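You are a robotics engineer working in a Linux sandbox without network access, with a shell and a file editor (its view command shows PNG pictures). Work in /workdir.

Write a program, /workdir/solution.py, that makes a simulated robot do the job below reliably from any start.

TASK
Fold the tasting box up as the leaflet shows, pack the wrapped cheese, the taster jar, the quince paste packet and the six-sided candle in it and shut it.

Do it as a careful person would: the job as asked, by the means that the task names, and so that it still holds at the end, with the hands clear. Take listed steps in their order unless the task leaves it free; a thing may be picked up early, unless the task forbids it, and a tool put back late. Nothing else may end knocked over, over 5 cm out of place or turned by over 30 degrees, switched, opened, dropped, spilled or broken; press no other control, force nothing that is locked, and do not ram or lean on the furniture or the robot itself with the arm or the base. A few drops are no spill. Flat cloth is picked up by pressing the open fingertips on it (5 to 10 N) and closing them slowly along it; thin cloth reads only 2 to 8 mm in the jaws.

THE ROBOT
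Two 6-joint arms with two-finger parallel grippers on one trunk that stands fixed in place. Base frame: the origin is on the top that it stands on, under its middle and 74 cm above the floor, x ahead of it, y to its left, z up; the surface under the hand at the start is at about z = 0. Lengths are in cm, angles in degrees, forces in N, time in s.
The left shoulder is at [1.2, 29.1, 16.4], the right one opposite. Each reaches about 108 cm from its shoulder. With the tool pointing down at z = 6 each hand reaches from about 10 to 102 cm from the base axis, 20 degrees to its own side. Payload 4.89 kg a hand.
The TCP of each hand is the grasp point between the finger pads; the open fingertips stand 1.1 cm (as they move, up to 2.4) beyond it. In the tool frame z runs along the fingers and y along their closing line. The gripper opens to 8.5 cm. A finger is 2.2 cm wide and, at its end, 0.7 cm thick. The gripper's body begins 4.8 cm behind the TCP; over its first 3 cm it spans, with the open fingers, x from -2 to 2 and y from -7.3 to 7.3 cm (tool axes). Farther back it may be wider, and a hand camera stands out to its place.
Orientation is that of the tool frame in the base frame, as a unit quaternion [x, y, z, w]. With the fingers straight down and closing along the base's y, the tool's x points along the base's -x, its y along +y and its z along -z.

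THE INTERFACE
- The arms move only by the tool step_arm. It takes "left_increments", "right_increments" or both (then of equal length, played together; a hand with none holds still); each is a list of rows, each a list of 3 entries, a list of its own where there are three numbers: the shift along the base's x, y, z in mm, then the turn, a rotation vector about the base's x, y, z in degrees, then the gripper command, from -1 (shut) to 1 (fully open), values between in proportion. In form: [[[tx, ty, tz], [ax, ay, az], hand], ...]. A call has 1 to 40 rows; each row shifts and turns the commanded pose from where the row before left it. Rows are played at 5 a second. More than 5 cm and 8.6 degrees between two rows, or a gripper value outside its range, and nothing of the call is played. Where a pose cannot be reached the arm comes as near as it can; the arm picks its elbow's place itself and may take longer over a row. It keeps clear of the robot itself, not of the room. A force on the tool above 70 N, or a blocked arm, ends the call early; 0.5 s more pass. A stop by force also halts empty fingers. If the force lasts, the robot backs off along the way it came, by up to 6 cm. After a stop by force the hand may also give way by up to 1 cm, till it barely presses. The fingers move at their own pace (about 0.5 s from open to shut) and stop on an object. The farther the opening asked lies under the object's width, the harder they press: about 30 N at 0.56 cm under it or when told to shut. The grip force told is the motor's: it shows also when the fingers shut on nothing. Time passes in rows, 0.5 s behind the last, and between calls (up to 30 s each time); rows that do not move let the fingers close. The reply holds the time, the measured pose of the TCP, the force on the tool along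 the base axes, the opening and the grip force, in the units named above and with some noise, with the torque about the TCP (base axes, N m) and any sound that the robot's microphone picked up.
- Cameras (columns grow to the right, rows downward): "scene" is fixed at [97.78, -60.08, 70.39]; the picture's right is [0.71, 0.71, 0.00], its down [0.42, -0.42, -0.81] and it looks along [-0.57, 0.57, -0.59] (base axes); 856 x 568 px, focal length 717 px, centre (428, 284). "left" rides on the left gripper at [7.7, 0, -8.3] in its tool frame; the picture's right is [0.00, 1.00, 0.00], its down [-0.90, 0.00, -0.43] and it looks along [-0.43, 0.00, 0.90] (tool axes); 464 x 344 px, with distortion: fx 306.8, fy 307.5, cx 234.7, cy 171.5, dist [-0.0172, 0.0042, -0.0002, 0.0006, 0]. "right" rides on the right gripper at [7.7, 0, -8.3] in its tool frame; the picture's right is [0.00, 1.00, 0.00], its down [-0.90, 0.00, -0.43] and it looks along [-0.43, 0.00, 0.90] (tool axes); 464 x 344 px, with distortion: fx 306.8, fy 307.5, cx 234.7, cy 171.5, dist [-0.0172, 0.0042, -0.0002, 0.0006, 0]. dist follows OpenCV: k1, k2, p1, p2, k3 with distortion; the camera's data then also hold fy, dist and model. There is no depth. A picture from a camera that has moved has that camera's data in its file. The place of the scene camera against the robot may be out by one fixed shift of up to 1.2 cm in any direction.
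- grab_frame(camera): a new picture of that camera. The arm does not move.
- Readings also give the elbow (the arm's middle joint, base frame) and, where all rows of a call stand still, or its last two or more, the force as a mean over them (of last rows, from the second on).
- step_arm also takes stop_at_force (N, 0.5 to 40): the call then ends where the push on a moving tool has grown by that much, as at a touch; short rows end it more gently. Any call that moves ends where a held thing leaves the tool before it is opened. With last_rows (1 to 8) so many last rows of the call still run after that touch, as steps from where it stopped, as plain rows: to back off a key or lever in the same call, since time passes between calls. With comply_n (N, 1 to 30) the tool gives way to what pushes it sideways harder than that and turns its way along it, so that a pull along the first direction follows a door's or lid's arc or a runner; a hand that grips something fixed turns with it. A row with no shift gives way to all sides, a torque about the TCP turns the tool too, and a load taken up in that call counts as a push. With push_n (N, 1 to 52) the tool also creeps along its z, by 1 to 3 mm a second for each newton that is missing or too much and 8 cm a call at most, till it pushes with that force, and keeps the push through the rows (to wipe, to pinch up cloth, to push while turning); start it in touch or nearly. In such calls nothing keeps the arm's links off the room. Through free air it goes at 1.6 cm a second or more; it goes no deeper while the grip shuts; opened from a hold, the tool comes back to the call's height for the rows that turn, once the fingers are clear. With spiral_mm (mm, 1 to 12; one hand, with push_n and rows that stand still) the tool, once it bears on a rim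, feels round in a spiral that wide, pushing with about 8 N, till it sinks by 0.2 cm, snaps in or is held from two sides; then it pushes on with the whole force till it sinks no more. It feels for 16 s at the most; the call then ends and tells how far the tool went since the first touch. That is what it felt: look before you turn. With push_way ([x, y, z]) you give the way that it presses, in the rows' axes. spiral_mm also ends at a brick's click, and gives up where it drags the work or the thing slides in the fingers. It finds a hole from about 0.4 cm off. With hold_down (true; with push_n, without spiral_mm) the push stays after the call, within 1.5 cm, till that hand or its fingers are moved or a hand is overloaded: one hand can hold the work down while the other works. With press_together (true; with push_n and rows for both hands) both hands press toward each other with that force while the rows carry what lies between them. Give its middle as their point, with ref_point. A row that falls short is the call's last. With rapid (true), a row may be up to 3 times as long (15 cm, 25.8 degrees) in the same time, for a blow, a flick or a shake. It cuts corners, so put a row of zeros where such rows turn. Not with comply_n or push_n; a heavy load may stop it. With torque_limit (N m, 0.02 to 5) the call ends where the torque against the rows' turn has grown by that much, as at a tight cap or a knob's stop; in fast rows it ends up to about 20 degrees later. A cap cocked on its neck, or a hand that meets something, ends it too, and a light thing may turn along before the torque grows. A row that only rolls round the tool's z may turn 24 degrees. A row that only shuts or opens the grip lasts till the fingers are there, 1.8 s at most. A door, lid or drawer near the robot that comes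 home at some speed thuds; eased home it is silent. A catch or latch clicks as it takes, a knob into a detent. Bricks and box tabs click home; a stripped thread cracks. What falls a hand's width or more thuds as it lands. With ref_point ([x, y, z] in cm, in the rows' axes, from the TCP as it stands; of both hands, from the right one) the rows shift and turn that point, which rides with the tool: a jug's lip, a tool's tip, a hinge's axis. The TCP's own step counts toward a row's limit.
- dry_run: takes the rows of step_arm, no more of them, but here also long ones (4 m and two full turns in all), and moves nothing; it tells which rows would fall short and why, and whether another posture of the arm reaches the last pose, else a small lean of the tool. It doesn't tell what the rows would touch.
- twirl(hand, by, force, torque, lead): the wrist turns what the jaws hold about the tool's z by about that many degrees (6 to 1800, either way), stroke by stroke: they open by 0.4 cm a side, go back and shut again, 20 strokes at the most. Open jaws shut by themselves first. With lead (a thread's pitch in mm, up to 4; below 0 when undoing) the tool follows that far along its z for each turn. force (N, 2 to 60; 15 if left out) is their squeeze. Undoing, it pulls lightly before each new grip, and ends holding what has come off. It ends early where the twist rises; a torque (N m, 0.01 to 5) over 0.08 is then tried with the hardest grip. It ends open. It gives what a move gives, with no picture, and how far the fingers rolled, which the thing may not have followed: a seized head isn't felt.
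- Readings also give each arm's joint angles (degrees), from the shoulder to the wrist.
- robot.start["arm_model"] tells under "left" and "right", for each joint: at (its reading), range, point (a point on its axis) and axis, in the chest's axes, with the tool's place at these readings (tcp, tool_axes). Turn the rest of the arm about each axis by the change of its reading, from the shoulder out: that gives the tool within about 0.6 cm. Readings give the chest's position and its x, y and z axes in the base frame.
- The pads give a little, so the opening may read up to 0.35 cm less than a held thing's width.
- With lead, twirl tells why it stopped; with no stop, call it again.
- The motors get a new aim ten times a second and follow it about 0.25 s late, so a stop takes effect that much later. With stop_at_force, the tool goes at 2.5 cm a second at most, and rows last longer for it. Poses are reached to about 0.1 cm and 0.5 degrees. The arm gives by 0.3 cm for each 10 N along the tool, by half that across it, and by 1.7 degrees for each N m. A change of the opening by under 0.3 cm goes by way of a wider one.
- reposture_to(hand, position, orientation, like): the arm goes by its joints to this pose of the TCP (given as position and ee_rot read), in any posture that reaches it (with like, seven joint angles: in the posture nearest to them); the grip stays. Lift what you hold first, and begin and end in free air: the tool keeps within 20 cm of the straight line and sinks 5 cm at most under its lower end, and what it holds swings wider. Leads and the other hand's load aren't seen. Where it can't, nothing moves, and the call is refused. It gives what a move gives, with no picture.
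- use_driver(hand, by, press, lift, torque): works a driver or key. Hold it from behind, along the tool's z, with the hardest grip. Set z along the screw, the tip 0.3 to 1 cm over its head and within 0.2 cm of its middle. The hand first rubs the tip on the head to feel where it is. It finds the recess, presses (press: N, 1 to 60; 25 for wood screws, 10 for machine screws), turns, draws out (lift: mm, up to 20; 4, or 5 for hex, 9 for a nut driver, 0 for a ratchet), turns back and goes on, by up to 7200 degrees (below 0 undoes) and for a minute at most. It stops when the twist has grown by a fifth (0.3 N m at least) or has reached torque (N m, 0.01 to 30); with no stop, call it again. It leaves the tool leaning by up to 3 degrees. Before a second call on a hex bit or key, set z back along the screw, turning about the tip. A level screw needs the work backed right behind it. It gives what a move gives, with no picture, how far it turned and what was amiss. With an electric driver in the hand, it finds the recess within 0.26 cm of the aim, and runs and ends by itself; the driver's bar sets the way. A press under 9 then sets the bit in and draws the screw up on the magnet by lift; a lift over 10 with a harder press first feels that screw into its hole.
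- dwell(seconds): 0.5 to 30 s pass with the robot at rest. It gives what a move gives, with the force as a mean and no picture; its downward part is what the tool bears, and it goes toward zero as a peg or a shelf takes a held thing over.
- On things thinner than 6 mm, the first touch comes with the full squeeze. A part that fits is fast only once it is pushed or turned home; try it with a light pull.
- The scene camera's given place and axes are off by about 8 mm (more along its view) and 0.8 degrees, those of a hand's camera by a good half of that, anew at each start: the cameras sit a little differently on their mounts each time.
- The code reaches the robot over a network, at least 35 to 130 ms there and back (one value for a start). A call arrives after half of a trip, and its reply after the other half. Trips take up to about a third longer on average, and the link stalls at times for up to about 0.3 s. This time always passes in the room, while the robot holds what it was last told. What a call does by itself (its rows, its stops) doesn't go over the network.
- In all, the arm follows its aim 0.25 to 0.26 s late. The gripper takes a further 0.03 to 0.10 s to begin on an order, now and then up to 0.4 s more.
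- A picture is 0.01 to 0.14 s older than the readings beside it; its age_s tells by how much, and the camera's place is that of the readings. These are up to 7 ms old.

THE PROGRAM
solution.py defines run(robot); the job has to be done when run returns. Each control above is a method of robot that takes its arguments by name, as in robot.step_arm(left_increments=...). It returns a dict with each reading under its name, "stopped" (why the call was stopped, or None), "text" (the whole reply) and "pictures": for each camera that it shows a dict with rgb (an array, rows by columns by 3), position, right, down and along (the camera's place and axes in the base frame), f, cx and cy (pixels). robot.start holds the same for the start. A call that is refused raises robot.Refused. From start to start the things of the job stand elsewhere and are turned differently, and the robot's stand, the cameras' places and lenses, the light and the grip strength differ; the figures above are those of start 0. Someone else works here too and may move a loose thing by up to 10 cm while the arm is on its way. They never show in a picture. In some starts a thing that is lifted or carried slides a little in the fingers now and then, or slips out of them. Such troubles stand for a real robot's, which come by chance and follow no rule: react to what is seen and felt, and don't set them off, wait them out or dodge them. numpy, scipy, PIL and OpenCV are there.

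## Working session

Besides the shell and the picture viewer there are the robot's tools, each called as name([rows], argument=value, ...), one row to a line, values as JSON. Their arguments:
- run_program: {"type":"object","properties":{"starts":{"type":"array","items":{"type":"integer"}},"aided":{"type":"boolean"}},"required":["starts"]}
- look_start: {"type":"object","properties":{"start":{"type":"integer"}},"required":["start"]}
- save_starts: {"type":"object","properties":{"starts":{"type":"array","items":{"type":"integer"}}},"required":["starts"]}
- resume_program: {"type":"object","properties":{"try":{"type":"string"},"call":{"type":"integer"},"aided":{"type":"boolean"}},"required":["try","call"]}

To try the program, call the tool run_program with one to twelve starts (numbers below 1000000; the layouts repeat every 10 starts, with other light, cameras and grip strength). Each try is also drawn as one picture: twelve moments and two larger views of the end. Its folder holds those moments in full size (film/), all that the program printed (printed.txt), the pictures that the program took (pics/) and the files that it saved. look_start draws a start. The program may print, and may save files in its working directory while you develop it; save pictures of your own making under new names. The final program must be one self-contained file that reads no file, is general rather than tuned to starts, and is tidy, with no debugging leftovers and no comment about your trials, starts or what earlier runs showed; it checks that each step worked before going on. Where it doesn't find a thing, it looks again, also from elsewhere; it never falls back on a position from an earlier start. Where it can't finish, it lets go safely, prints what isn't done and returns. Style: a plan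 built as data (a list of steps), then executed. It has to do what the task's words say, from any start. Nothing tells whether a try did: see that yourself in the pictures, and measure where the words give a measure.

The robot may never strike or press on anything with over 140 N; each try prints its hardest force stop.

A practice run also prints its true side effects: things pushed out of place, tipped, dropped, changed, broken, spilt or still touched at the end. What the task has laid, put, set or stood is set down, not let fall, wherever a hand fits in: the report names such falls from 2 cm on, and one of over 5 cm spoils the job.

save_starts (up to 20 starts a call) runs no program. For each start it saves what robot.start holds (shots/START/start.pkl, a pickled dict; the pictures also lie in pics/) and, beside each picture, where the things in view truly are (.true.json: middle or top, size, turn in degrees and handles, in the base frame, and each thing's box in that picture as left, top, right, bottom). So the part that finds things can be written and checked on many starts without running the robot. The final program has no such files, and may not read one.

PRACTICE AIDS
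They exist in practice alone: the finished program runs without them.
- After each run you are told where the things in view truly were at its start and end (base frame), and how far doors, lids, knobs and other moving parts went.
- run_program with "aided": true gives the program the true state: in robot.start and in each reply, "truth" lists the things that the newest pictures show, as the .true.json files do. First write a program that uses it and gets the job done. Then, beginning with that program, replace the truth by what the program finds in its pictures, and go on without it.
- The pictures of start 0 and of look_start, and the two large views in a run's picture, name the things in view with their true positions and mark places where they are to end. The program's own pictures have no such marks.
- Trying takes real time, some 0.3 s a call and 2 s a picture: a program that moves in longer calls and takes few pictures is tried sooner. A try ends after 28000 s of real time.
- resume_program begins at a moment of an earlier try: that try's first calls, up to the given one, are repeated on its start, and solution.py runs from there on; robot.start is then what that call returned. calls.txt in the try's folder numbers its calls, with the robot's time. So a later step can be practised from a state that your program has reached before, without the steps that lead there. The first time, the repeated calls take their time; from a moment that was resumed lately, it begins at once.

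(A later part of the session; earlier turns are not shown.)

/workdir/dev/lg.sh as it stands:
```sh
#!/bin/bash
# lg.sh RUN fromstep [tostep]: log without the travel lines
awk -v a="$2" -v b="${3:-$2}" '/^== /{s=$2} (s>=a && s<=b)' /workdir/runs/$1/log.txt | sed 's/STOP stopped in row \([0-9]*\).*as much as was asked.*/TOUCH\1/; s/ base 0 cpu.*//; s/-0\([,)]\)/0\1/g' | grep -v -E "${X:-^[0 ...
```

```bash
cd /workdir; sed -i 's/| grep -v -E/| sed -E "s\/ (cheese|jar|quince paste|candle)=\\([^)]*\\)\/${TH:+\&}\/g" | grep -v -E/' dev/lg.sh; for s in 24 28; do echo "#### $s"; W=170 bash dev/lg.sh 054_start$s 17 | grep -v "work<<" | head -62; done; for s in 21 29; do echo "#### $s"; W=170 bash dev/lg.sh 054_start$s 16 | grep -v "stroke\|leaflet" | head -32; done
```

```text
#### 24
== 17 shut the box at call 528
529 1036s travel<bring R17 tip(9.43,0.42,17.24) w2.40 F(0,0,0) | bw=40 rbe=92 at=(31.9,-11.9,3.5)  
   SEE#82 True err (-0.06,0.08,0.18)  base 1 cpu 0.2
534 1040s drag<stroke R6 tip(9.04,0.01,3.26) w2.40 F(1,-1,-1) |   
535 1042s drag<stroke R5 tip(9.13,0.00,3.26) w0.31 F(1,0,0) | wt=92 rs=90 at=(31.8,-11.9,3.5)  
536 1048s drag<stroke R29 tip(9.15,-0.01,3.28) w0.31 F(0,-1,1) | bw=39 at=(25.8,-6.1,-56.1)  
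537 1050s drag<stroke R3 tip(9.13,-0.01,3.24) w2.42 F(1,0,0) |  
538 1051s back_off<let_go R5 tip(9.15,-0.13,10.25) w2.42 F(0,0,-1) | lid=26 at=(25.8,-6.1,-56.0)  
   SEE#83 True err (0.05,-0.00,0.12)  base 1 cpu 0.2
   CHOICE left (1, 30) 2.7 cpu 4
543 1057s travel<bring R13 tip(0.18,-16.01,13.03) w0.00 F(0,0,0) | at=(25.8,-6.1,-56.1)  
544 1063s travel<bring L28 tip(-0.02,20.97,7.65) w8.50 F(0,0,0) | at=(25.8,-6.1,-56.0)  
   SEE#84 True err (-0.05,0.02,0.00) 
548 1065s start R2 tip(-0.08,-16.03,12.93) w0.00 F(0,0,0) |   
549 1066s work L2 tip(-0.00,20.96,7.78) w8.50 F(1,0,0) |   
550 1071s work L21 tip(0.02,6.52,6.98) w8.50 F(0,1,0) | bw=90 lid=64 at=(25.8,-6.1,-55.8)  
551 1075s work lF(0,4,-1) R18 tip(-0.17,-7.32,9.29) w0.00 F(-1,-4,1) | bw=86 lid=71 flap=121 at=(25.7,-6.1,-56.1)  
556 1083s work R4 tip(-0.00,-15.95,9.94) w0.00 F(0,0,0) | lid=78 flap=95  
557 1084s work L4 tip(-0.04,5.81,5.95) w8.50 F(-1,1,0) | lid=82 flap=96 at=(25.7,-6.1,-56.2)  
558 1086s work L4 tip(-0.03,5.76,5.86) w8.50 F(0,0,1) | lid=84 flap=95  
559 1087s work L4 tip(0.04,5.72,5.68) w8.50 F(-2,0,0) | lid=87 flap=92 at=(25.6,-6.1,-56.3)  
560 1088s work L4 tip(0.06,5.66,5.48) w8.50 F(0,2,1) | lid=90  
561 1090s work L8 tip(0.04,7.61,11.42) w8.50 F(0,0,0) | bw=88 lid=92 flap=88 at=(25.6,-6.1,-56.4)  
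562 1092s travel<let_go L6 tip(-0.06,7.71,21.40) w8.50 F(1,0,0) | at=(25.6,-6.1,-56.3)  
563 1094s travel<let_go R6 tip(0.05,-15.89,15.90) w0.00 F(0,0,0) | at=(25.6,-6.1,-56.4)  
   SEE#85 True err (-0.02,-0.09,0.05) flap:84/88 lid:103/92
   PRINT shut the box: it did not stay
   CHOICE left (1, 30) 2.7 cpu 0
567 1096s travel<bring R4 tip(0.11,-16.10,13.07) w0.00 F(0,0,0) | at=(25.6,-6.1,-56.3)  
   SEE#86 True err (0.01,-0.07,0.17) lid:102/92
572 1101s start R2 tip(0.12,-16.08,12.97) w0.00 F(0,0,0) |   
573 1103s work L5 tip(0.18,20.77,7.71) w8.50 F(0,0,0) |   
574 1108s work L21 tip(0.05,6.64,6.64) w8.50 F(-1,1,0) | at=(25.3,-6.4,-55.9)  
575 1112s work R18 tip(-0.11,-6.95,9.20) w0.00 F(0,1,0) |   
580 1119s work R4 tip(0.00,-15.71,10.17) w0.00 F(0,1,0) |   
581 1121s work L4 tip(-0.08,6.09,5.62) w8.50 F(0,0,0) |   
582 1122s work L4 tip(-0.10,6.09,5.40) w8.50 F(0,1,0) |   
583 1124s work L4 tip(0.02,6.00,5.22) w8.50 F(0,0,0) |   
584 1125s work L4 tip(-0.12,5.99,5.05) w8.50 F(0,0,2) | lid=94 flap=86 rw=93  
585 1127s work L8 tip(0.01,7.81,11.16) w8.50 F(-1,0,0) |   
   SEE#87 True err (-0.00,-0.06,0.06) flap:81/86 lid:101/94 base 1 cpu 0.4
   PRINT shut the box: it did not stay
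   SEE#88 True err (0.09,-0.01,0.36) lid:100/94
596 1148s travel<bring L5 tip(-9.26,4.98,10.40) w2.39 F(0,0,0) | lbe=90  
597 1151s drag<stroke L6 tip(-8.35,4.81,4.03) w2.83 F(-4,0,18) | at=(24.9,-5.5,-57.5)  
598 1153s drag<stroke L5 tip(-8.31,4.81,4.01) w2.83 F(-3,0,15) |   
   PRINT shut the box: the fingers missed the side wall
   RETREAT
599 1155s retreat<retreat L2 tip(-9.12,4.83,4.30) w4.62 F(-2,0,2) | at=(25.2,-6.1,-58.7)  
600 1156s back_off<retreat L4 tip(-9.39,6.58,9.22) w4.32 F(0,0,0) | at=(25.2,-6.2,-59.1)  
601 1157s retreat<retreat R2 tip(1.01,-15.71,16.01) w0.00 F(0,0,0) |   
602 1158s back_off<retreat R4 tip(-1.44,-19.79,19.48) w0.00 F(0,0,0) |   
   SEE#89 True err (0.08,0.01,0.21) lid:100/94
   CHOICE left (-1, 30) 2.4 cpu 0
   SEE#90 True err (-0.01,0.03,-0.00) rw:89/93 lid:101/94
612 1170s start R2 tip(0.03,-15.97,12.98) w0.00 F(0,-1,0) |   
613 1172s work L5 tip(0.00,20.97,7.59) w8.52 F(0,0,0) |   
614 1176s work L21 tip(-0.07,6.52,6.63) w8.52 F(1,0,0) | at=(25.2,-6.3,-59.1)  
615 1181s work R18 tip(-0.00,-7.25,9.33) w0.00 F(0,0,-1) |   
620 1188s work R4 tip(0.00,-15.88,9.87) w0.00 F(0,1,0) |   
621 1190s work L4 tip(-0.02,6.03,5.65) w8.52 F(0,0,0) | at=(25.0,-6.4,-59.1)  
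622 1191s work L4 tip(-0.01,5.98,5.52) w8.52 F(1,0,0) |   
#### 28
== 17 shut the box at call 572
576 1140s travel<bring L24 tip(17.61,-57.27,44.82) w8.48 F(0,0,0) | bw=38  
   LEAFLET True (47.8,54.3,273.0)
578 1145s travel<make_way R10 tip(14.17,51.11,46.59) w0.00 F(1,0,0) | at=(46.6,-4.8,176.0)  
581 1153s drag<move_leaflet L6 tip(-1.15,-59.44,23.72) w8.48 F(-1,-2,0) |   
582 1155s drag<move_leaflet L5 tip(-0.52,-59.35,22.62) w0.27 F(0,-1,1) | leaflet=(48.0,54.1,13.3,-87.0)  
583 1164s drag<move_leaflet L40 tip(8.71,-37.33,32.50) w0.27 F(0,0,-2) | leaflet=(37.3,32.7,23.1,-87.0)tilt1  
584 1172s drag<move_leaflet L40 tip(21.38,-6.63,32.57) w0.27 F(0,-1,-3) | at=(46.6,-4.8,176.1) leaflet=(22.6,3.0,23.2,-87.0)tilt1  
585 1177s drag<move_leaflet L18 tip(23.25,-2.10,22.61) w0.27 F(0,0,-1) | leaflet=(20.3,-1.4,13.3,-87.0)  
586 1179s drag<move_leaflet L3 tip(22.61,-2.18,23.78) w8.50 F(1,0,1) |   
587 1180s back_off<move_leaflet L5 tip(22.48,-2.13,30.67) w8.50 F(0,0,0) |   
   LEAFLET True (20.3,-1.2,273.0)
   SEE#91 True err (0.02,-0.04,-0.08)  base -1 cpu 0.2
598 1201s drag<stroke L6 tip(-9.40,5.16,3.29) w2.44 F(0,-1,0) | at=(46.6,-4.8,176.2)  
599 1203s drag<stroke L5 tip(-9.11,5.25,3.28) w0.29 F(0,0,1) | at=(46.9,-4.8,176.5)  
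600 1211s drag<stroke L40 tip(-9.14,5.28,3.31) w0.29 F(0,1,0) | bw=37 ls=90 lw=94 at=(49.8,17.1,-160.3)  
601 1220s drag<stroke L39 tip(-9.16,5.26,3.30) w0.29 F(0,-1,-1) | at=(52.5,37.5,-138.7)  
602 1221s drag<stroke L3 tip(-9.16,5.23,3.41) w2.39 F(0,0,0) | lid=25  
603 1223s back_off<let_go L5 tip(-9.01,5.40,10.44) w2.39 F(0,0,1) |   
604 1224s travel<let_go L5 tip(-9.05,5.20,20.52) w2.39 F(2,0,0) | at=(52.5,37.5,-138.8)  
   SEE#92 True err (0.30,0.10,-0.83)  base 1 cpu 0.2
   CHOICE right (1, -30) 1.7 cpu 12
608 1230s travel<bring L24 tip(-0.60,-15.76,12.70) w0.00 F(0,0,1) | at=(52.5,37.5,-138.6)  
   SEE#93 True err (0.16,0.07,-0.16) 
613 1238s start L2 tip(-0.11,-15.92,13.06) w0.00 F(0,-1,0) | at=(52.5,37.5,-138.8)  
614 1240s work R6 tip(-0.01,26.86,7.69) w8.53 F(0,2,1) | bw=0 lid=29 flap=98 at=(49.1,42.0,-139.1)  
615 1245s work R21 tip(-0.02,29.53,6.61) w8.53 F(0,2,0) | lid=23 flap=80 at=(40.4,56.9,-145.2)  
616 1249s work L18 tip(1.83,15.58,9.37) w0.00 F(0,0,0) |   
621 1256s work L4 tip(2.72,7.63,10.05) w0.00 F(0,0,0) | flap=94  
622 1258s work R4 tip(-0.29,30.29,5.52) w8.53 F(0,1,1) | lid=20 at=(39.7,58.2,-146.1)  
623 1259s work R4 tip(-0.26,30.74,5.43) w8.53 F(0,1,0) | flap=93 at=(39.5,58.6,-146.1)  
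624 1261s work R4 tip(-0.20,31.06,5.24) w8.53 F(1,1,0) | lid=19 at=(39.3,59.0,-146.1)  
625 1262s work R4 tip(-0.32,31.13,5.06) w8.53 F(0,3,1) | flap=96 at=(39.3,59.1,-146.3)  
626 1264s work R8 tip(-0.40,33.10,11.12) w8.53 F(1,0,0) | bw=5 lid=22 flap=56 at=(39.3,59.1,-146.2)  
   SEE#94 False err (13.42,-21.57,7.24) bw:90/5 lw:90/94 flap:88/56 lid:91/22
   SEE#95 False err (13.42,-21.57,7.24) bw:90/5 lw:90/94 flap:88/56 lid:91/22
636 1289s travel<bring L37 tip(6.34,39.44,31.03) w8.50 F(0,0,0) | at=(39.3,59.1,-146.0)  
   SEE#96 False err (13.40,-21.58,7.05) bw:90/5 lw:90/94 flap:88/56 lid:91/22
639 1300s travel<bring R25 tip(4.13,24.29,30.98) w8.53 F(0,0,1) | at=(39.3,59.1,-146.2)  
   SEE#97 False err (13.42,-21.58,7.29) bw:90/5 lw:90/94 flap:88/56 lid:91/22
641 1308s travel<bring R30 tip(9.35,36.73,30.82) w8.53 F(0,1,0) | at=(39.3,59.1,-146.0)  
   SEE#98 False err (13.40,-21.58,7.05) bw:90/5 lw:90/94 flap:88/56 lid:91/22
   PRINT shut the box: the box cannot be seen well enough
   RETREAT
643 1310s retreat<retreat R2 tip(9.35,36.73,30.84) w8.53 F(-1,0,0) |   
644 1311s back_off<retreat R5 tip(9.52,36.83,35.72) w8.53 F(0,1,1) |   row 3: joint 3 at its end (1 is at the shoulder); short by 1.1 cm and 0.0 degrees
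   PRINT shut the box: joint 3 at its end (1 is at the shoulder)
   RETREAT
   SEE#99 True err (11.09,-14.98,7.27) bw:139/5 rw:89/93 lw:90/94 flap:86/56 lid:31/22 base 2 cpu 0.5
650 1327s travel<bring L26 tip(7.72,24.84,17.48) w2.42 F(1,0,0) | at=(39.3,59.1,-146.2)  
   SEE#100 False err (11.10,-14.99,7.51) bw:139/5 rw:89/93 lw:90/94 flap:86/56 lid:31/22 base 2 cpu 0.3
   SEE#101 False err (11.10,-14.99,7.51) bw:139/5 rw:89/93 lw:90/94 flap:86/56 lid:31/22 base 2 cpu 0.3
   SEE#102 True err (10.96,-16.08,0.64) bw:142/5 rw:89/93 lw:90/94 flap:76/56 lid:32/22 base 2 cpu 0.4
   PRINT shut the box: the box has moved
   RETREAT
658 1343s travel<let_go L5 tip(4.68,32.52,41.23) w8.52 F(0,0,0) | at=(39.3,59.1,-146.0)  
   SEE#103 True err (9.27,-13.68,1.19) rw:87/93 lw:90/94 flap:70/56 lid:8/22 base 2 cpu 0.3
   CHOICE right (1, -30) 2.6 cpu 0
664 1353s travel<bring L27 tip(0.34,0.79,12.83) w0.00 F(0,0,-1) | at=(39.3,59.1,-146.2)  
   SEE#104 False err (9.29,-13.68,1.37) bw:156/5 flap:70/56 lid:8/22 base 2 cpu 0.3
   SEE#105 False err (9.29,-13.69,1.42) bw:156/5 rw:87/93 lw:90/94 flap:70/56 lid:8/22 base 2 cpu 0.4
   SEE#106 False err (9.29,-13.69,1.42) bw:156/5 rw:87/93 lw:90/94 flap:70/56 lid:8/22 base 2 cpu 0.4
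#### 21
== 16 fold the lid forward at call 643
   SEE#95 True err (0.07,0.04,0.11) wt:90/83 iw:90/96 rw:97/93
653 1228s back_off<let_go L5 tip(9.15,5.05,10.77) w2.40 F(0,1,1) |   
   SEE#96 True err (0.15,0.06,0.34) wt:90/83 iw:90/96
   CHOICE left (90, 180) 2.0 cpu 12
660 1243s travel<bring L34 tip(-0.26,38.05,20.47) w0.00 F(0,0,-1) | flap=53 at=(41.4,2.2,0.7)  
   SEE#97 True err (0.04,0.08,0.17) wt:90/83 iw:90/96
664 1246s start R6 tip(0.14,-11.20,2.48) w0.00 F(1,0,0) | at=(41.4,2.2,0.8)  
665 1254s work L40 tip(-0.00,5.47,21.04) w0.00 F(-1,2,0) | bw=75 lid=38 at=(41.4,1.9,0.5)  
666 1258s work L16 tip(0.15,-3.89,14.43) w0.00 F(-1,6,2) rF(0,-6,-2) | bw=86 lid=62 flap=38 at=(41.4,2.0,0.8)  
667 1263s work L20 tip(-0.21,28.26,18.26) w0.00 F(0,-1,1) | lid=28 flap=42 at=(41.4,2.0,0.7)  
668 1264s work R4 tip(0.27,-12.97,8.47) w0.00 F(0,1,0) |   
   SEE#98 True err (0.04,0.03,-0.09) wt:90/83 iw:90/96 lid:35/28
   PRINT fold the lid forward: it did not stay
   CHOICE left (90, 180) 2.0 cpu 0
   SEE#99 True err (0.04,0.09,-0.03) wt:90/83 iw:90/96
679 1273s start R6 tip(-0.16,-11.31,2.70) w0.00 F(0,1,0) | bw=36 at=(41.4,2.0,0.8)  
680 1282s work L40 tip(0.14,3.93,20.64) w0.00 F(0,0,0) | bw=73 lid=45  
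681 1285s work L15 tip(0.23,-3.74,14.32) w0.00 F(1,2,2) | bw=88 lid=60 flap=37  
682 1290s work L20 tip(-0.12,28.56,18.27) w0.00 F(0,0,0) | lid=30 flap=42 at=(41.4,2.0,0.7)  
683 1291s work R4 tip(-0.10,-13.41,8.64) w0.00 F(0,0,0) |   
   SEE#100 True err (0.07,0.01,-0.20) wt:90/83 iw:90/96 base 1 cpu 0.4
#### 29
== 16 fold the lid forward at call 522
523 992s travel<make_way R19 tip(-37.72,13.93,48.08) w5.31 F(0,1,0) | at=(53.8,-24.1,26.9)  
524 996s travel<bring L16 tip(-9.42,4.78,17.38) w2.44 F(0,-1,-1) | at=(53.8,-24.1,26.8)  
   SEE#82 True err (0.07,-0.01,0.06) wt:90/85
533 1010s back_off<let_go L5 tip(-9.13,5.01,10.37) w2.38 F(0,0,0) |   
   SEE#83 True err (-0.02,0.02,-0.25) wt:90/85
   CHOICE left (55, 180) 1.5 cpu 15
539 1024s travel<bring L30 tip(0.15,38.19,20.47) w0.00 F(0,1,0) | at=(51.9,-21.3,26.3)  
   SEE#84 True err (-0.07,-0.01,-0.00) wt:90/85 base -0 cpu 0.2
543 1027s start R6 tip(-0.29,-11.26,2.52) w0.00 F(-1,-1,0) | at=(51.9,-21.3,26.4)  
544 1035s work L40 tip(-0.31,5.32,21.32) w0.00 F(0,1,1) | lid=18 at=(52.1,-21.6,25.9)  
545 1039s work L16 tip(0.03,-3.85,14.28) w0.00 F(1,6,4) rF(1,-7,-1) | lid=62 flap=36 at=(52.1,-21.5,26.2)  
546 1044s work L20 tip(-0.14,28.68,18.16) w0.00 F(0,0,0) | lid=28 flap=42  
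547 1045s work R4 tip(-0.29,-12.95,8.51) w0.00 F(1,0,0) |   
   SEE#85 True err (-0.04,-0.07,0.02) wt:90/85 iw:90/94 flap:51/42 lid:14/28
   PRINT fold the lid forward: it did not stay
   CHOICE left (55, 180) 1.5 cpu 0
   SEE#86 True err (-0.10,0.00,-0.00) wt:90/85 iw:90/94 base -0 cpu 0.2
558 1055s start R6 tip(-0.09,-11.23,2.50) w0.00 F(1,0,-1) | bw=40  
559 1063s work L40 tip(0.02,5.15,21.26) w0.00 F(0,0,0) | bw=72 lid=42  
560 1067s work L16 tip(0.14,-3.94,14.31) w0.00 F(0,4,2) rF(0,-5,-2) | bw=90 lid=59 flap=35  
561 1072s work L20 tip(0.10,28.52,18.22) w0.00 F(0,0,0) | lid=29 flap=42 at=(52.1,-21.5,26.1)  
562 1073s work R4 tip(0.01,-13.27,8.46) w0.00 F(0,0,0) |   
   SEE#87 True err (-0.03,-0.03,-0.11) wt:90/85 iw:90/94
```

```bash
cd /workdir && wc -l src/*.py && cat src/a_*.py src/b_*.py
```

```text
   203 src/a_geometry.py
    97 src/b_motion.py
   121 src/c_box.py
   333 src/d_sight.py
   344 src/e_room.py
   394 src/f_steps.py
   537 src/g_job.py
  2029 total
"""Folds the tasting box as its leaflet shows, packs the four things in it and shuts it."""
import re
from collections import namedtuple
from contextlib import contextmanager, suppress
from itertools import compress, product

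import cv2
import numpy as np
from scipy.ndimage import map_coordinates
from scipy.sparse.csgraph import dijkstra
from scipy.spatial.transform import Rotation

# ---------------------------------------------------------------- geometry (cm, degrees)

HANDS = ('left', 'right')
X, Y, UP = np.eye(3)
OPEN, FINGER = 8.5, 2.2                      # the widest opening and a finger's width
NOWHERE = (0, 0, 0)                          # the place at which a thing's own frame is the base frame

Pose = namedtuple('Pose', 'p R w')          # TCP, tool axes, opening


def sind(a):
    return np.sin(np.radians(a))


def cosd(a):
    return np.cos(np.radians(a))


def unit(v):
    return np.asarray(v, float) / np.linalg.norm(v)


def wrap(a):
    return (a + 180) % 360 - 180


def other(hand):
    return HANDS[hand == 'left']


def steps(a, b, size):
    """Values from a to b, both included, at most `size` apart."""
    return np.linspace(a, b, max(1, int(np.ceil(abs(b - a) / size))) + 1)


def turn(yaw):
    """Rotation matrices about the vertical."""
    c, s, o = cosd(yaw), sind(yaw), np.zeros_like(yaw, float)
    return np.stack([np.stack(row, -1) for row in ((c, -s, o), (s, c, o), (o, o, o + 1))], -2)


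def put(place, points):
    """Points of a thing's own frame in the base frame; a place is (x, y, yaw)."""
    return np.asarray(points, float) @ turn(place[2]).T + [place[0], place[1], 0]


def take(place, points):
    """Points of the base frame in a thing's own frame."""
    return (np.asarray(points, float) - [place[0], place[1], 0]) @ turn(place[2])


def tool(along, camera):
    """Tool axes with the fingers pointing `along` and the camera towards `camera`."""
    z = unit(along)
    x = unit(np.asarray(camera, float) - z * (z @ camera))
    return np.column_stack([x, np.cross(z, x), z])


def tip_length(w):
    """How far the fingertips stand beyond the TCP at an opening."""
    return np.sqrt(32.5 - (w / 2 - .6) ** 2) - 3.29


def tip_pose(tip, along, camera, w=0.):
    """The pose that has the middle between the fingertips at `tip`."""
    R = tool(along, camera)
    return Pose(np.asarray(tip, float) - tip_length(w) * R[:, 2], R, w)


def heading(azimuth):
    return np.array([cosd(azimuth), sind(azimuth), 0])


def leaning(tip, lean, azimuth, roll=0., w=0.):
    """A hand that leans towards an azimuth; its camera is `roll` degrees on from that side."""
    along = -UP * cosd(lean) - heading(azimuth) * sind(lean)
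    return tip_pose(tip, along, cosd(roll) * heading(azimuth) + sind(roll) * heading(azimuth + 90), w)


def placed(place, pose):
    return Pose(put(place, pose.p), turn(place[2]) @ pose.R, pose.w)


def moved(pose, shift=0., w=None):
    return Pose(pose.p + shift, pose.R, pose.w if w is None else w)


# ---------------------------------------------------------------- the arms

SHOULDER = np.array([6, 42, 16.39])
MIRROR = {'left': np.array([1., 1, 1]), 'right': np.array([1., -1, 1])}
JOINT_RANGE = np.array([[-170, 170], [-95, 112], [15, 164], [-66, 273], [12, 168], [-175, 175]], float)
UPPER, FORE, OFFSET, WRIST, REACH = 42.5, 39.2, 13.4, 10., 24.2


def dot(a, b):
    return (a * b).sum(-1)


def arm_plane(q1):
    o = np.zeros_like(q1)
    return np.stack([cosd(q1), -sind(q1), o], -1), np.stack([sind(q1), cosd(q1), o], -1)


def joints(hand, p, R):
    """Joint angles for tool poses (any leading shape); out of reach the elbow is straight, or they are NaN."""
    z, x = R[..., 2] * MIRROR[hand], R[..., 0] * MIRROR[hand]
    wrist = p * MIRROR[hand] - REACH * z - SHOULDER
    with np.errstate(invalid='ignore', divide='ignore'):
        q1 = -np.degrees(np.arctan2(wrist[..., 1], wrist[..., 0])
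                         + np.arcsin(OFFSET / np.hypot(wrist[..., 0], wrist[..., 1])))
        e, n = arm_plane(q1)
        q5 = np.degrees(np.arccos(-dot(z, n)))
        a = np.degrees(np.arctan2(-dot(z, e), -z[..., 2]))
        u = cosd(a)[..., None] * e - sind(a)[..., None] * UP
        r, h = dot(wrist - WRIST * u, e), wrist[..., 2] - WRIST * u[..., 2]
    q3 = np.degrees(np.arccos(np.clip((r * r + h * h - UPPER ** 2 - FORE ** 2) / (2 * UPPER * FORE), -1, 1)))
    q2 = np.degrees(np.arctan2(r, h) - np.arctan2(FORE * sind(q3), UPPER + FORE * cosd(q3)))
    q6 = np.degrees(np.arctan2(dot(np.cross(u, x), z), -dot(u, x)))
    return np.stack([wrap(q1), q2, q3, (q2 + q3 - a + 66) % 360 - 66, q5, q6], -1)


def skeleton(q):
    """The left arm's sideways axis, elbow, wrist point, wrist axis and tool axes z and x."""
    c = [q[..., i, None] for i in range(6)]
    e, n = arm_plane(q[..., 0])
    elbow = SHOULDER + UPPER * (sind(c[1]) * e + cosd(c[1]) * UP)
    wrist = elbow + FORE * (sind(c[1] + c[2]) * e + cosd(c[1] + c[2]) * UP)
    a = c[1] + c[2] - c[3]
    u = cosd(a) * e - sind(a) * UP
    z = -sind(c[4]) * (sind(a) * e + cosd(a) * UP) - cosd(c[4]) * n
    return n, elbow, wrist, u, z, np.cross(z, u) * sind(c[5]) - u * cosd(c[5])


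def tool_at(hand, q):
    n, _, wrist, u, z, x = skeleton(q)
    z, x = z * MIRROR[hand], x * MIRROR[hand]
    return (wrist - OFFSET * n + WRIST * u) * MIRROR[hand] + REACH * z, np.stack([x, np.cross(z, x), z], -1)


# The arm as balls: first the links from the shoulder out, then the gripper, last the fingers.
LINK_RADII = [7, 6.5] + [6.3] * 2 + [5.2] * 6 + [5.8] * 3 + [4.2] * 7 + [4.4] * 6
GRIPPER = np.array([[0, 0, -26.5, 4.2], [0, 0, -21.5, 4.3], [0, 0, -16.5, 4.1], [0, 0, -12, 3.9], [0, 0, -8, 3.7],
                    [8.2, 0, -9.5, 2.6], [5, 0, -11, 1.8], [-4.2, 1.2, -9.8, 2.1], [-4.2, -1.2, -9.8, 2.1]])
RADII = np.array(LINK_RADII + list(GRIPPER[:, 3]) + [1.9, 1.6, 1.1, 1.1] * 2)
BERTH = RADII + np.pad([0, .5, 1, 1.3, 1, 1, 1.3, 2, 3, 4, .5, 1.5, 4.2] + [.5] * 7 + [2, 1.5, 1.5, .5, .3], (0, 18))    # kept by the controller
ROOT, OUTER, LINKS, HAND = slice(0, 8), slice(20, None), slice(0, len(LINK_RADII)), slice(len(LINK_RADII), None)
FINGERS = np.isin(np.arange(len(RADII)), len(RADII) - np.array([1, 2, 5, 6]))


def hand_balls(tcp, x, z, w):
    y, w = np.cross(z, x), np.asarray(w, float)[..., None]
    tip = tip_length(w)
    finger = ((4.5 + .13 * w, -5.8), (1.9 + .38 * w, tip - 5.6), (w / 2 + .2, tip - 2.8), (w / 2 + .1, tip - .9))
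    return np.stack([tcp + a * x + b * y + c * z for a, b, c, _ in GRIPPER]
                    + [tcp + s * b * y + c * z for s in (1, -1) for b, c in finger], -2)


def balls(hand, q, w):
    """Middles of the arm's balls for joint angles (..., 6) and openings (...)."""
    n, elbow, wrist, u, z, x = skeleton(q)
    top = SHOULDER + 0 * n
    links = ([top - 11 * UP, top + UP, top - 8 * n, top - 15.5 * n]
             + [top + (elbow - top) * t - 13.8 * n for t in np.arange(1, 7) / 7]
             + [elbow - d * n for d in (2, 8, 14.5)]
             + [elbow + (wrist - elbow) * t - .7 * n for t in np.arange(1, 8) / 8]
             + [wrist - d * n for d in (-1.5, 3.5, 8.5)]
             + [wrist - OFFSET * n + d * u for d in (-1.5, 2.5, 6.5)])
    tcp = wrist - OFFSET * n + WRIST * u + REACH * z
    return np.concatenate([np.stack(links, -2), hand_balls(tcp, x, z, w)], -2) * MIRROR[hand]


def arm_balls(hand, poses):
    """The balls of an arm in each of some poses."""
    p, R, w = map(np.array, zip(*poses))
    return balls(hand, joints(hand, p, R), w)


def gap(a, ra, b, rb):
    """The least distance between two sets of balls."""
    d2 = dot(a, a)[..., :, None] + dot(b, b)[..., None, :] - 2 * a @ np.swapaxes(b, -1, -2)
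    return (np.sqrt(np.maximum(d2, 0)) - ra[:, None] - rb).min((-1, -2))


def apart(a, b):
    """How far the balls of two arms are from where the controller stops them."""
    return gap(a, BERTH, b, BERTH) + .5


MAST = np.array([[0, 0, 2.5, 6.2], [5, 0, 10.5, 3.8], [0, 0, 10.5, 4], [-6, 0, 10.5, 3.8]]
                + [[-.2 * (z - 13), 0, z, 3.2] for z in range(15, 90, 5)])


# ---------------------------------------------------------------- moving the arms

class Trouble(Exception):
    """A step did not go as planned."""


class OutOfReach(Trouble):
    """The controller did not let an arm go all the way."""


class NoWay(Trouble):
    """No way through free air was found for an arm."""


class Arms:
    """Plays lists of poses and keeps track of what the arms were told and what they feel."""

    def __init__(self, robot):
        self.robot = robot
        self.last = robot.start
        self.heard = []
        self.aim = {hand: self.pose(hand) for hand in HANDS}

    def pose(self, hand):
        R = Rotation.from_quat(self.last[hand + '_ee_rot']).as_matrix()
        return Pose(np.array(self.last[hand + '_position']), R, min(OPEN, self.width(hand)))

    def width(self, hand):
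        return max(0., self.last[hand + '_grip_width'])

    def force(self, hand):
        return np.array(self.last[hand + '_ft_force'])

    def settle(self, hand):
        """Takes the measured pose as the commanded one; true in free air and after a stop."""
        self.aim[hand] = moved(self.pose(hand), w=self.aim[hand].w)

    def rows(self, hand, way, speed):
        """The rows along a way, each with the pose that it ends at."""
        rows, a = [], self.aim[hand]
        for b in way:
            shift = b.p - a.p
            spin = Rotation.from_matrix(b.R @ a.R.T).as_rotvec(degrees=True)
            n = max(1, int(np.ceil(max(np.linalg.norm(shift) / speed, np.linalg.norm(spin) / 8))))
            row = [list(shift * 10 / n), list(spin / n), float(np.clip(2 * b.w / OPEN - 1, -1, 1))]
            rows += [(row, b)] * n
            a = b
        return rows

    def play(self, ways, speed=3., still=1, **options):
        """Moves along {hand: poses}; tells whether a touch that was asked for ended the move."""
        rows = {hand: self.rows(hand, way, speed) for hand, way in ways.items()}
        count = max(map(len, rows.values())) + still
        for some in rows.values():
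            some += [([[0, 0, 0], [0, 0, 0], some[-1][0][2]], some[-1][1])] * (count - len(some))
        for first in range(0, count, 40):
            part = {hand + '_increments': [row for row, _ in some[first:first + 40]] for hand, some in rows.items()}
            self.last = self.robot.step_arm(**part, **options)
            self.heard += re.findall(r'\w+', ' '.join(re.findall(r'heard: (.*)', self.last['text'])))
            stop = self.last['stopped']
            short = re.search(r'row \d+: ([^;]*); short by ([\d.]+) cm and ([\d.]+) degrees', self.last['text'])
            if short and not stop and max(float(short[2]), float(short[3]) / 6) > .45:
                self.aim.update({hand: moved(self.pose(hand), w=some[min(count, first + 40) - 1][1].w) for hand, some in rows.items()})
                raise OutOfReach(short[1])
            if not stop:
                continue
            row = re.search(r'row (\d+)', stop)
            done = min(count, first + (int(row.group(1)) if row else 1)) - 1
            for hand, some in rows.items():
                self.aim[hand] = moved(self.pose(hand), w=some[done][1].w)
            if 'as much as was asked' in stop:
                return True
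            if 'left the tool' not in stop:
                raise Trouble(stop)
            rest = {hand: list({id(pose): pose for _, pose in some[done:]}.values()) for hand, some in rows.items()}
            return self.play(rest, speed, still, **options)
        self.aim.update({hand: way[-1] for hand, way in ways.items()})
        return False

    def go(self, hand, *way, **options):
        return self.play({hand: list(way)}, **options)

    def shift(self, hand, by, w=None, **options):
        return self.go(hand, moved(self.aim[hand], by, w), **options)

    def touch(self, hand, by, force=3):
        return self.shift(hand, by, speed=.2, still=0, stop_at_force=force)

    def press(self, hand, direction, force, **options):
        self.shift(hand, 0, still=5, push_n=force, push_way=list(direction), **options)

    def back_off(self, hand, by, w=None):
        """Leaves a contact, in which the commanded pose may have crept."""
        self.shift(hand, by, w, still=2)
        self.settle(hand)
```

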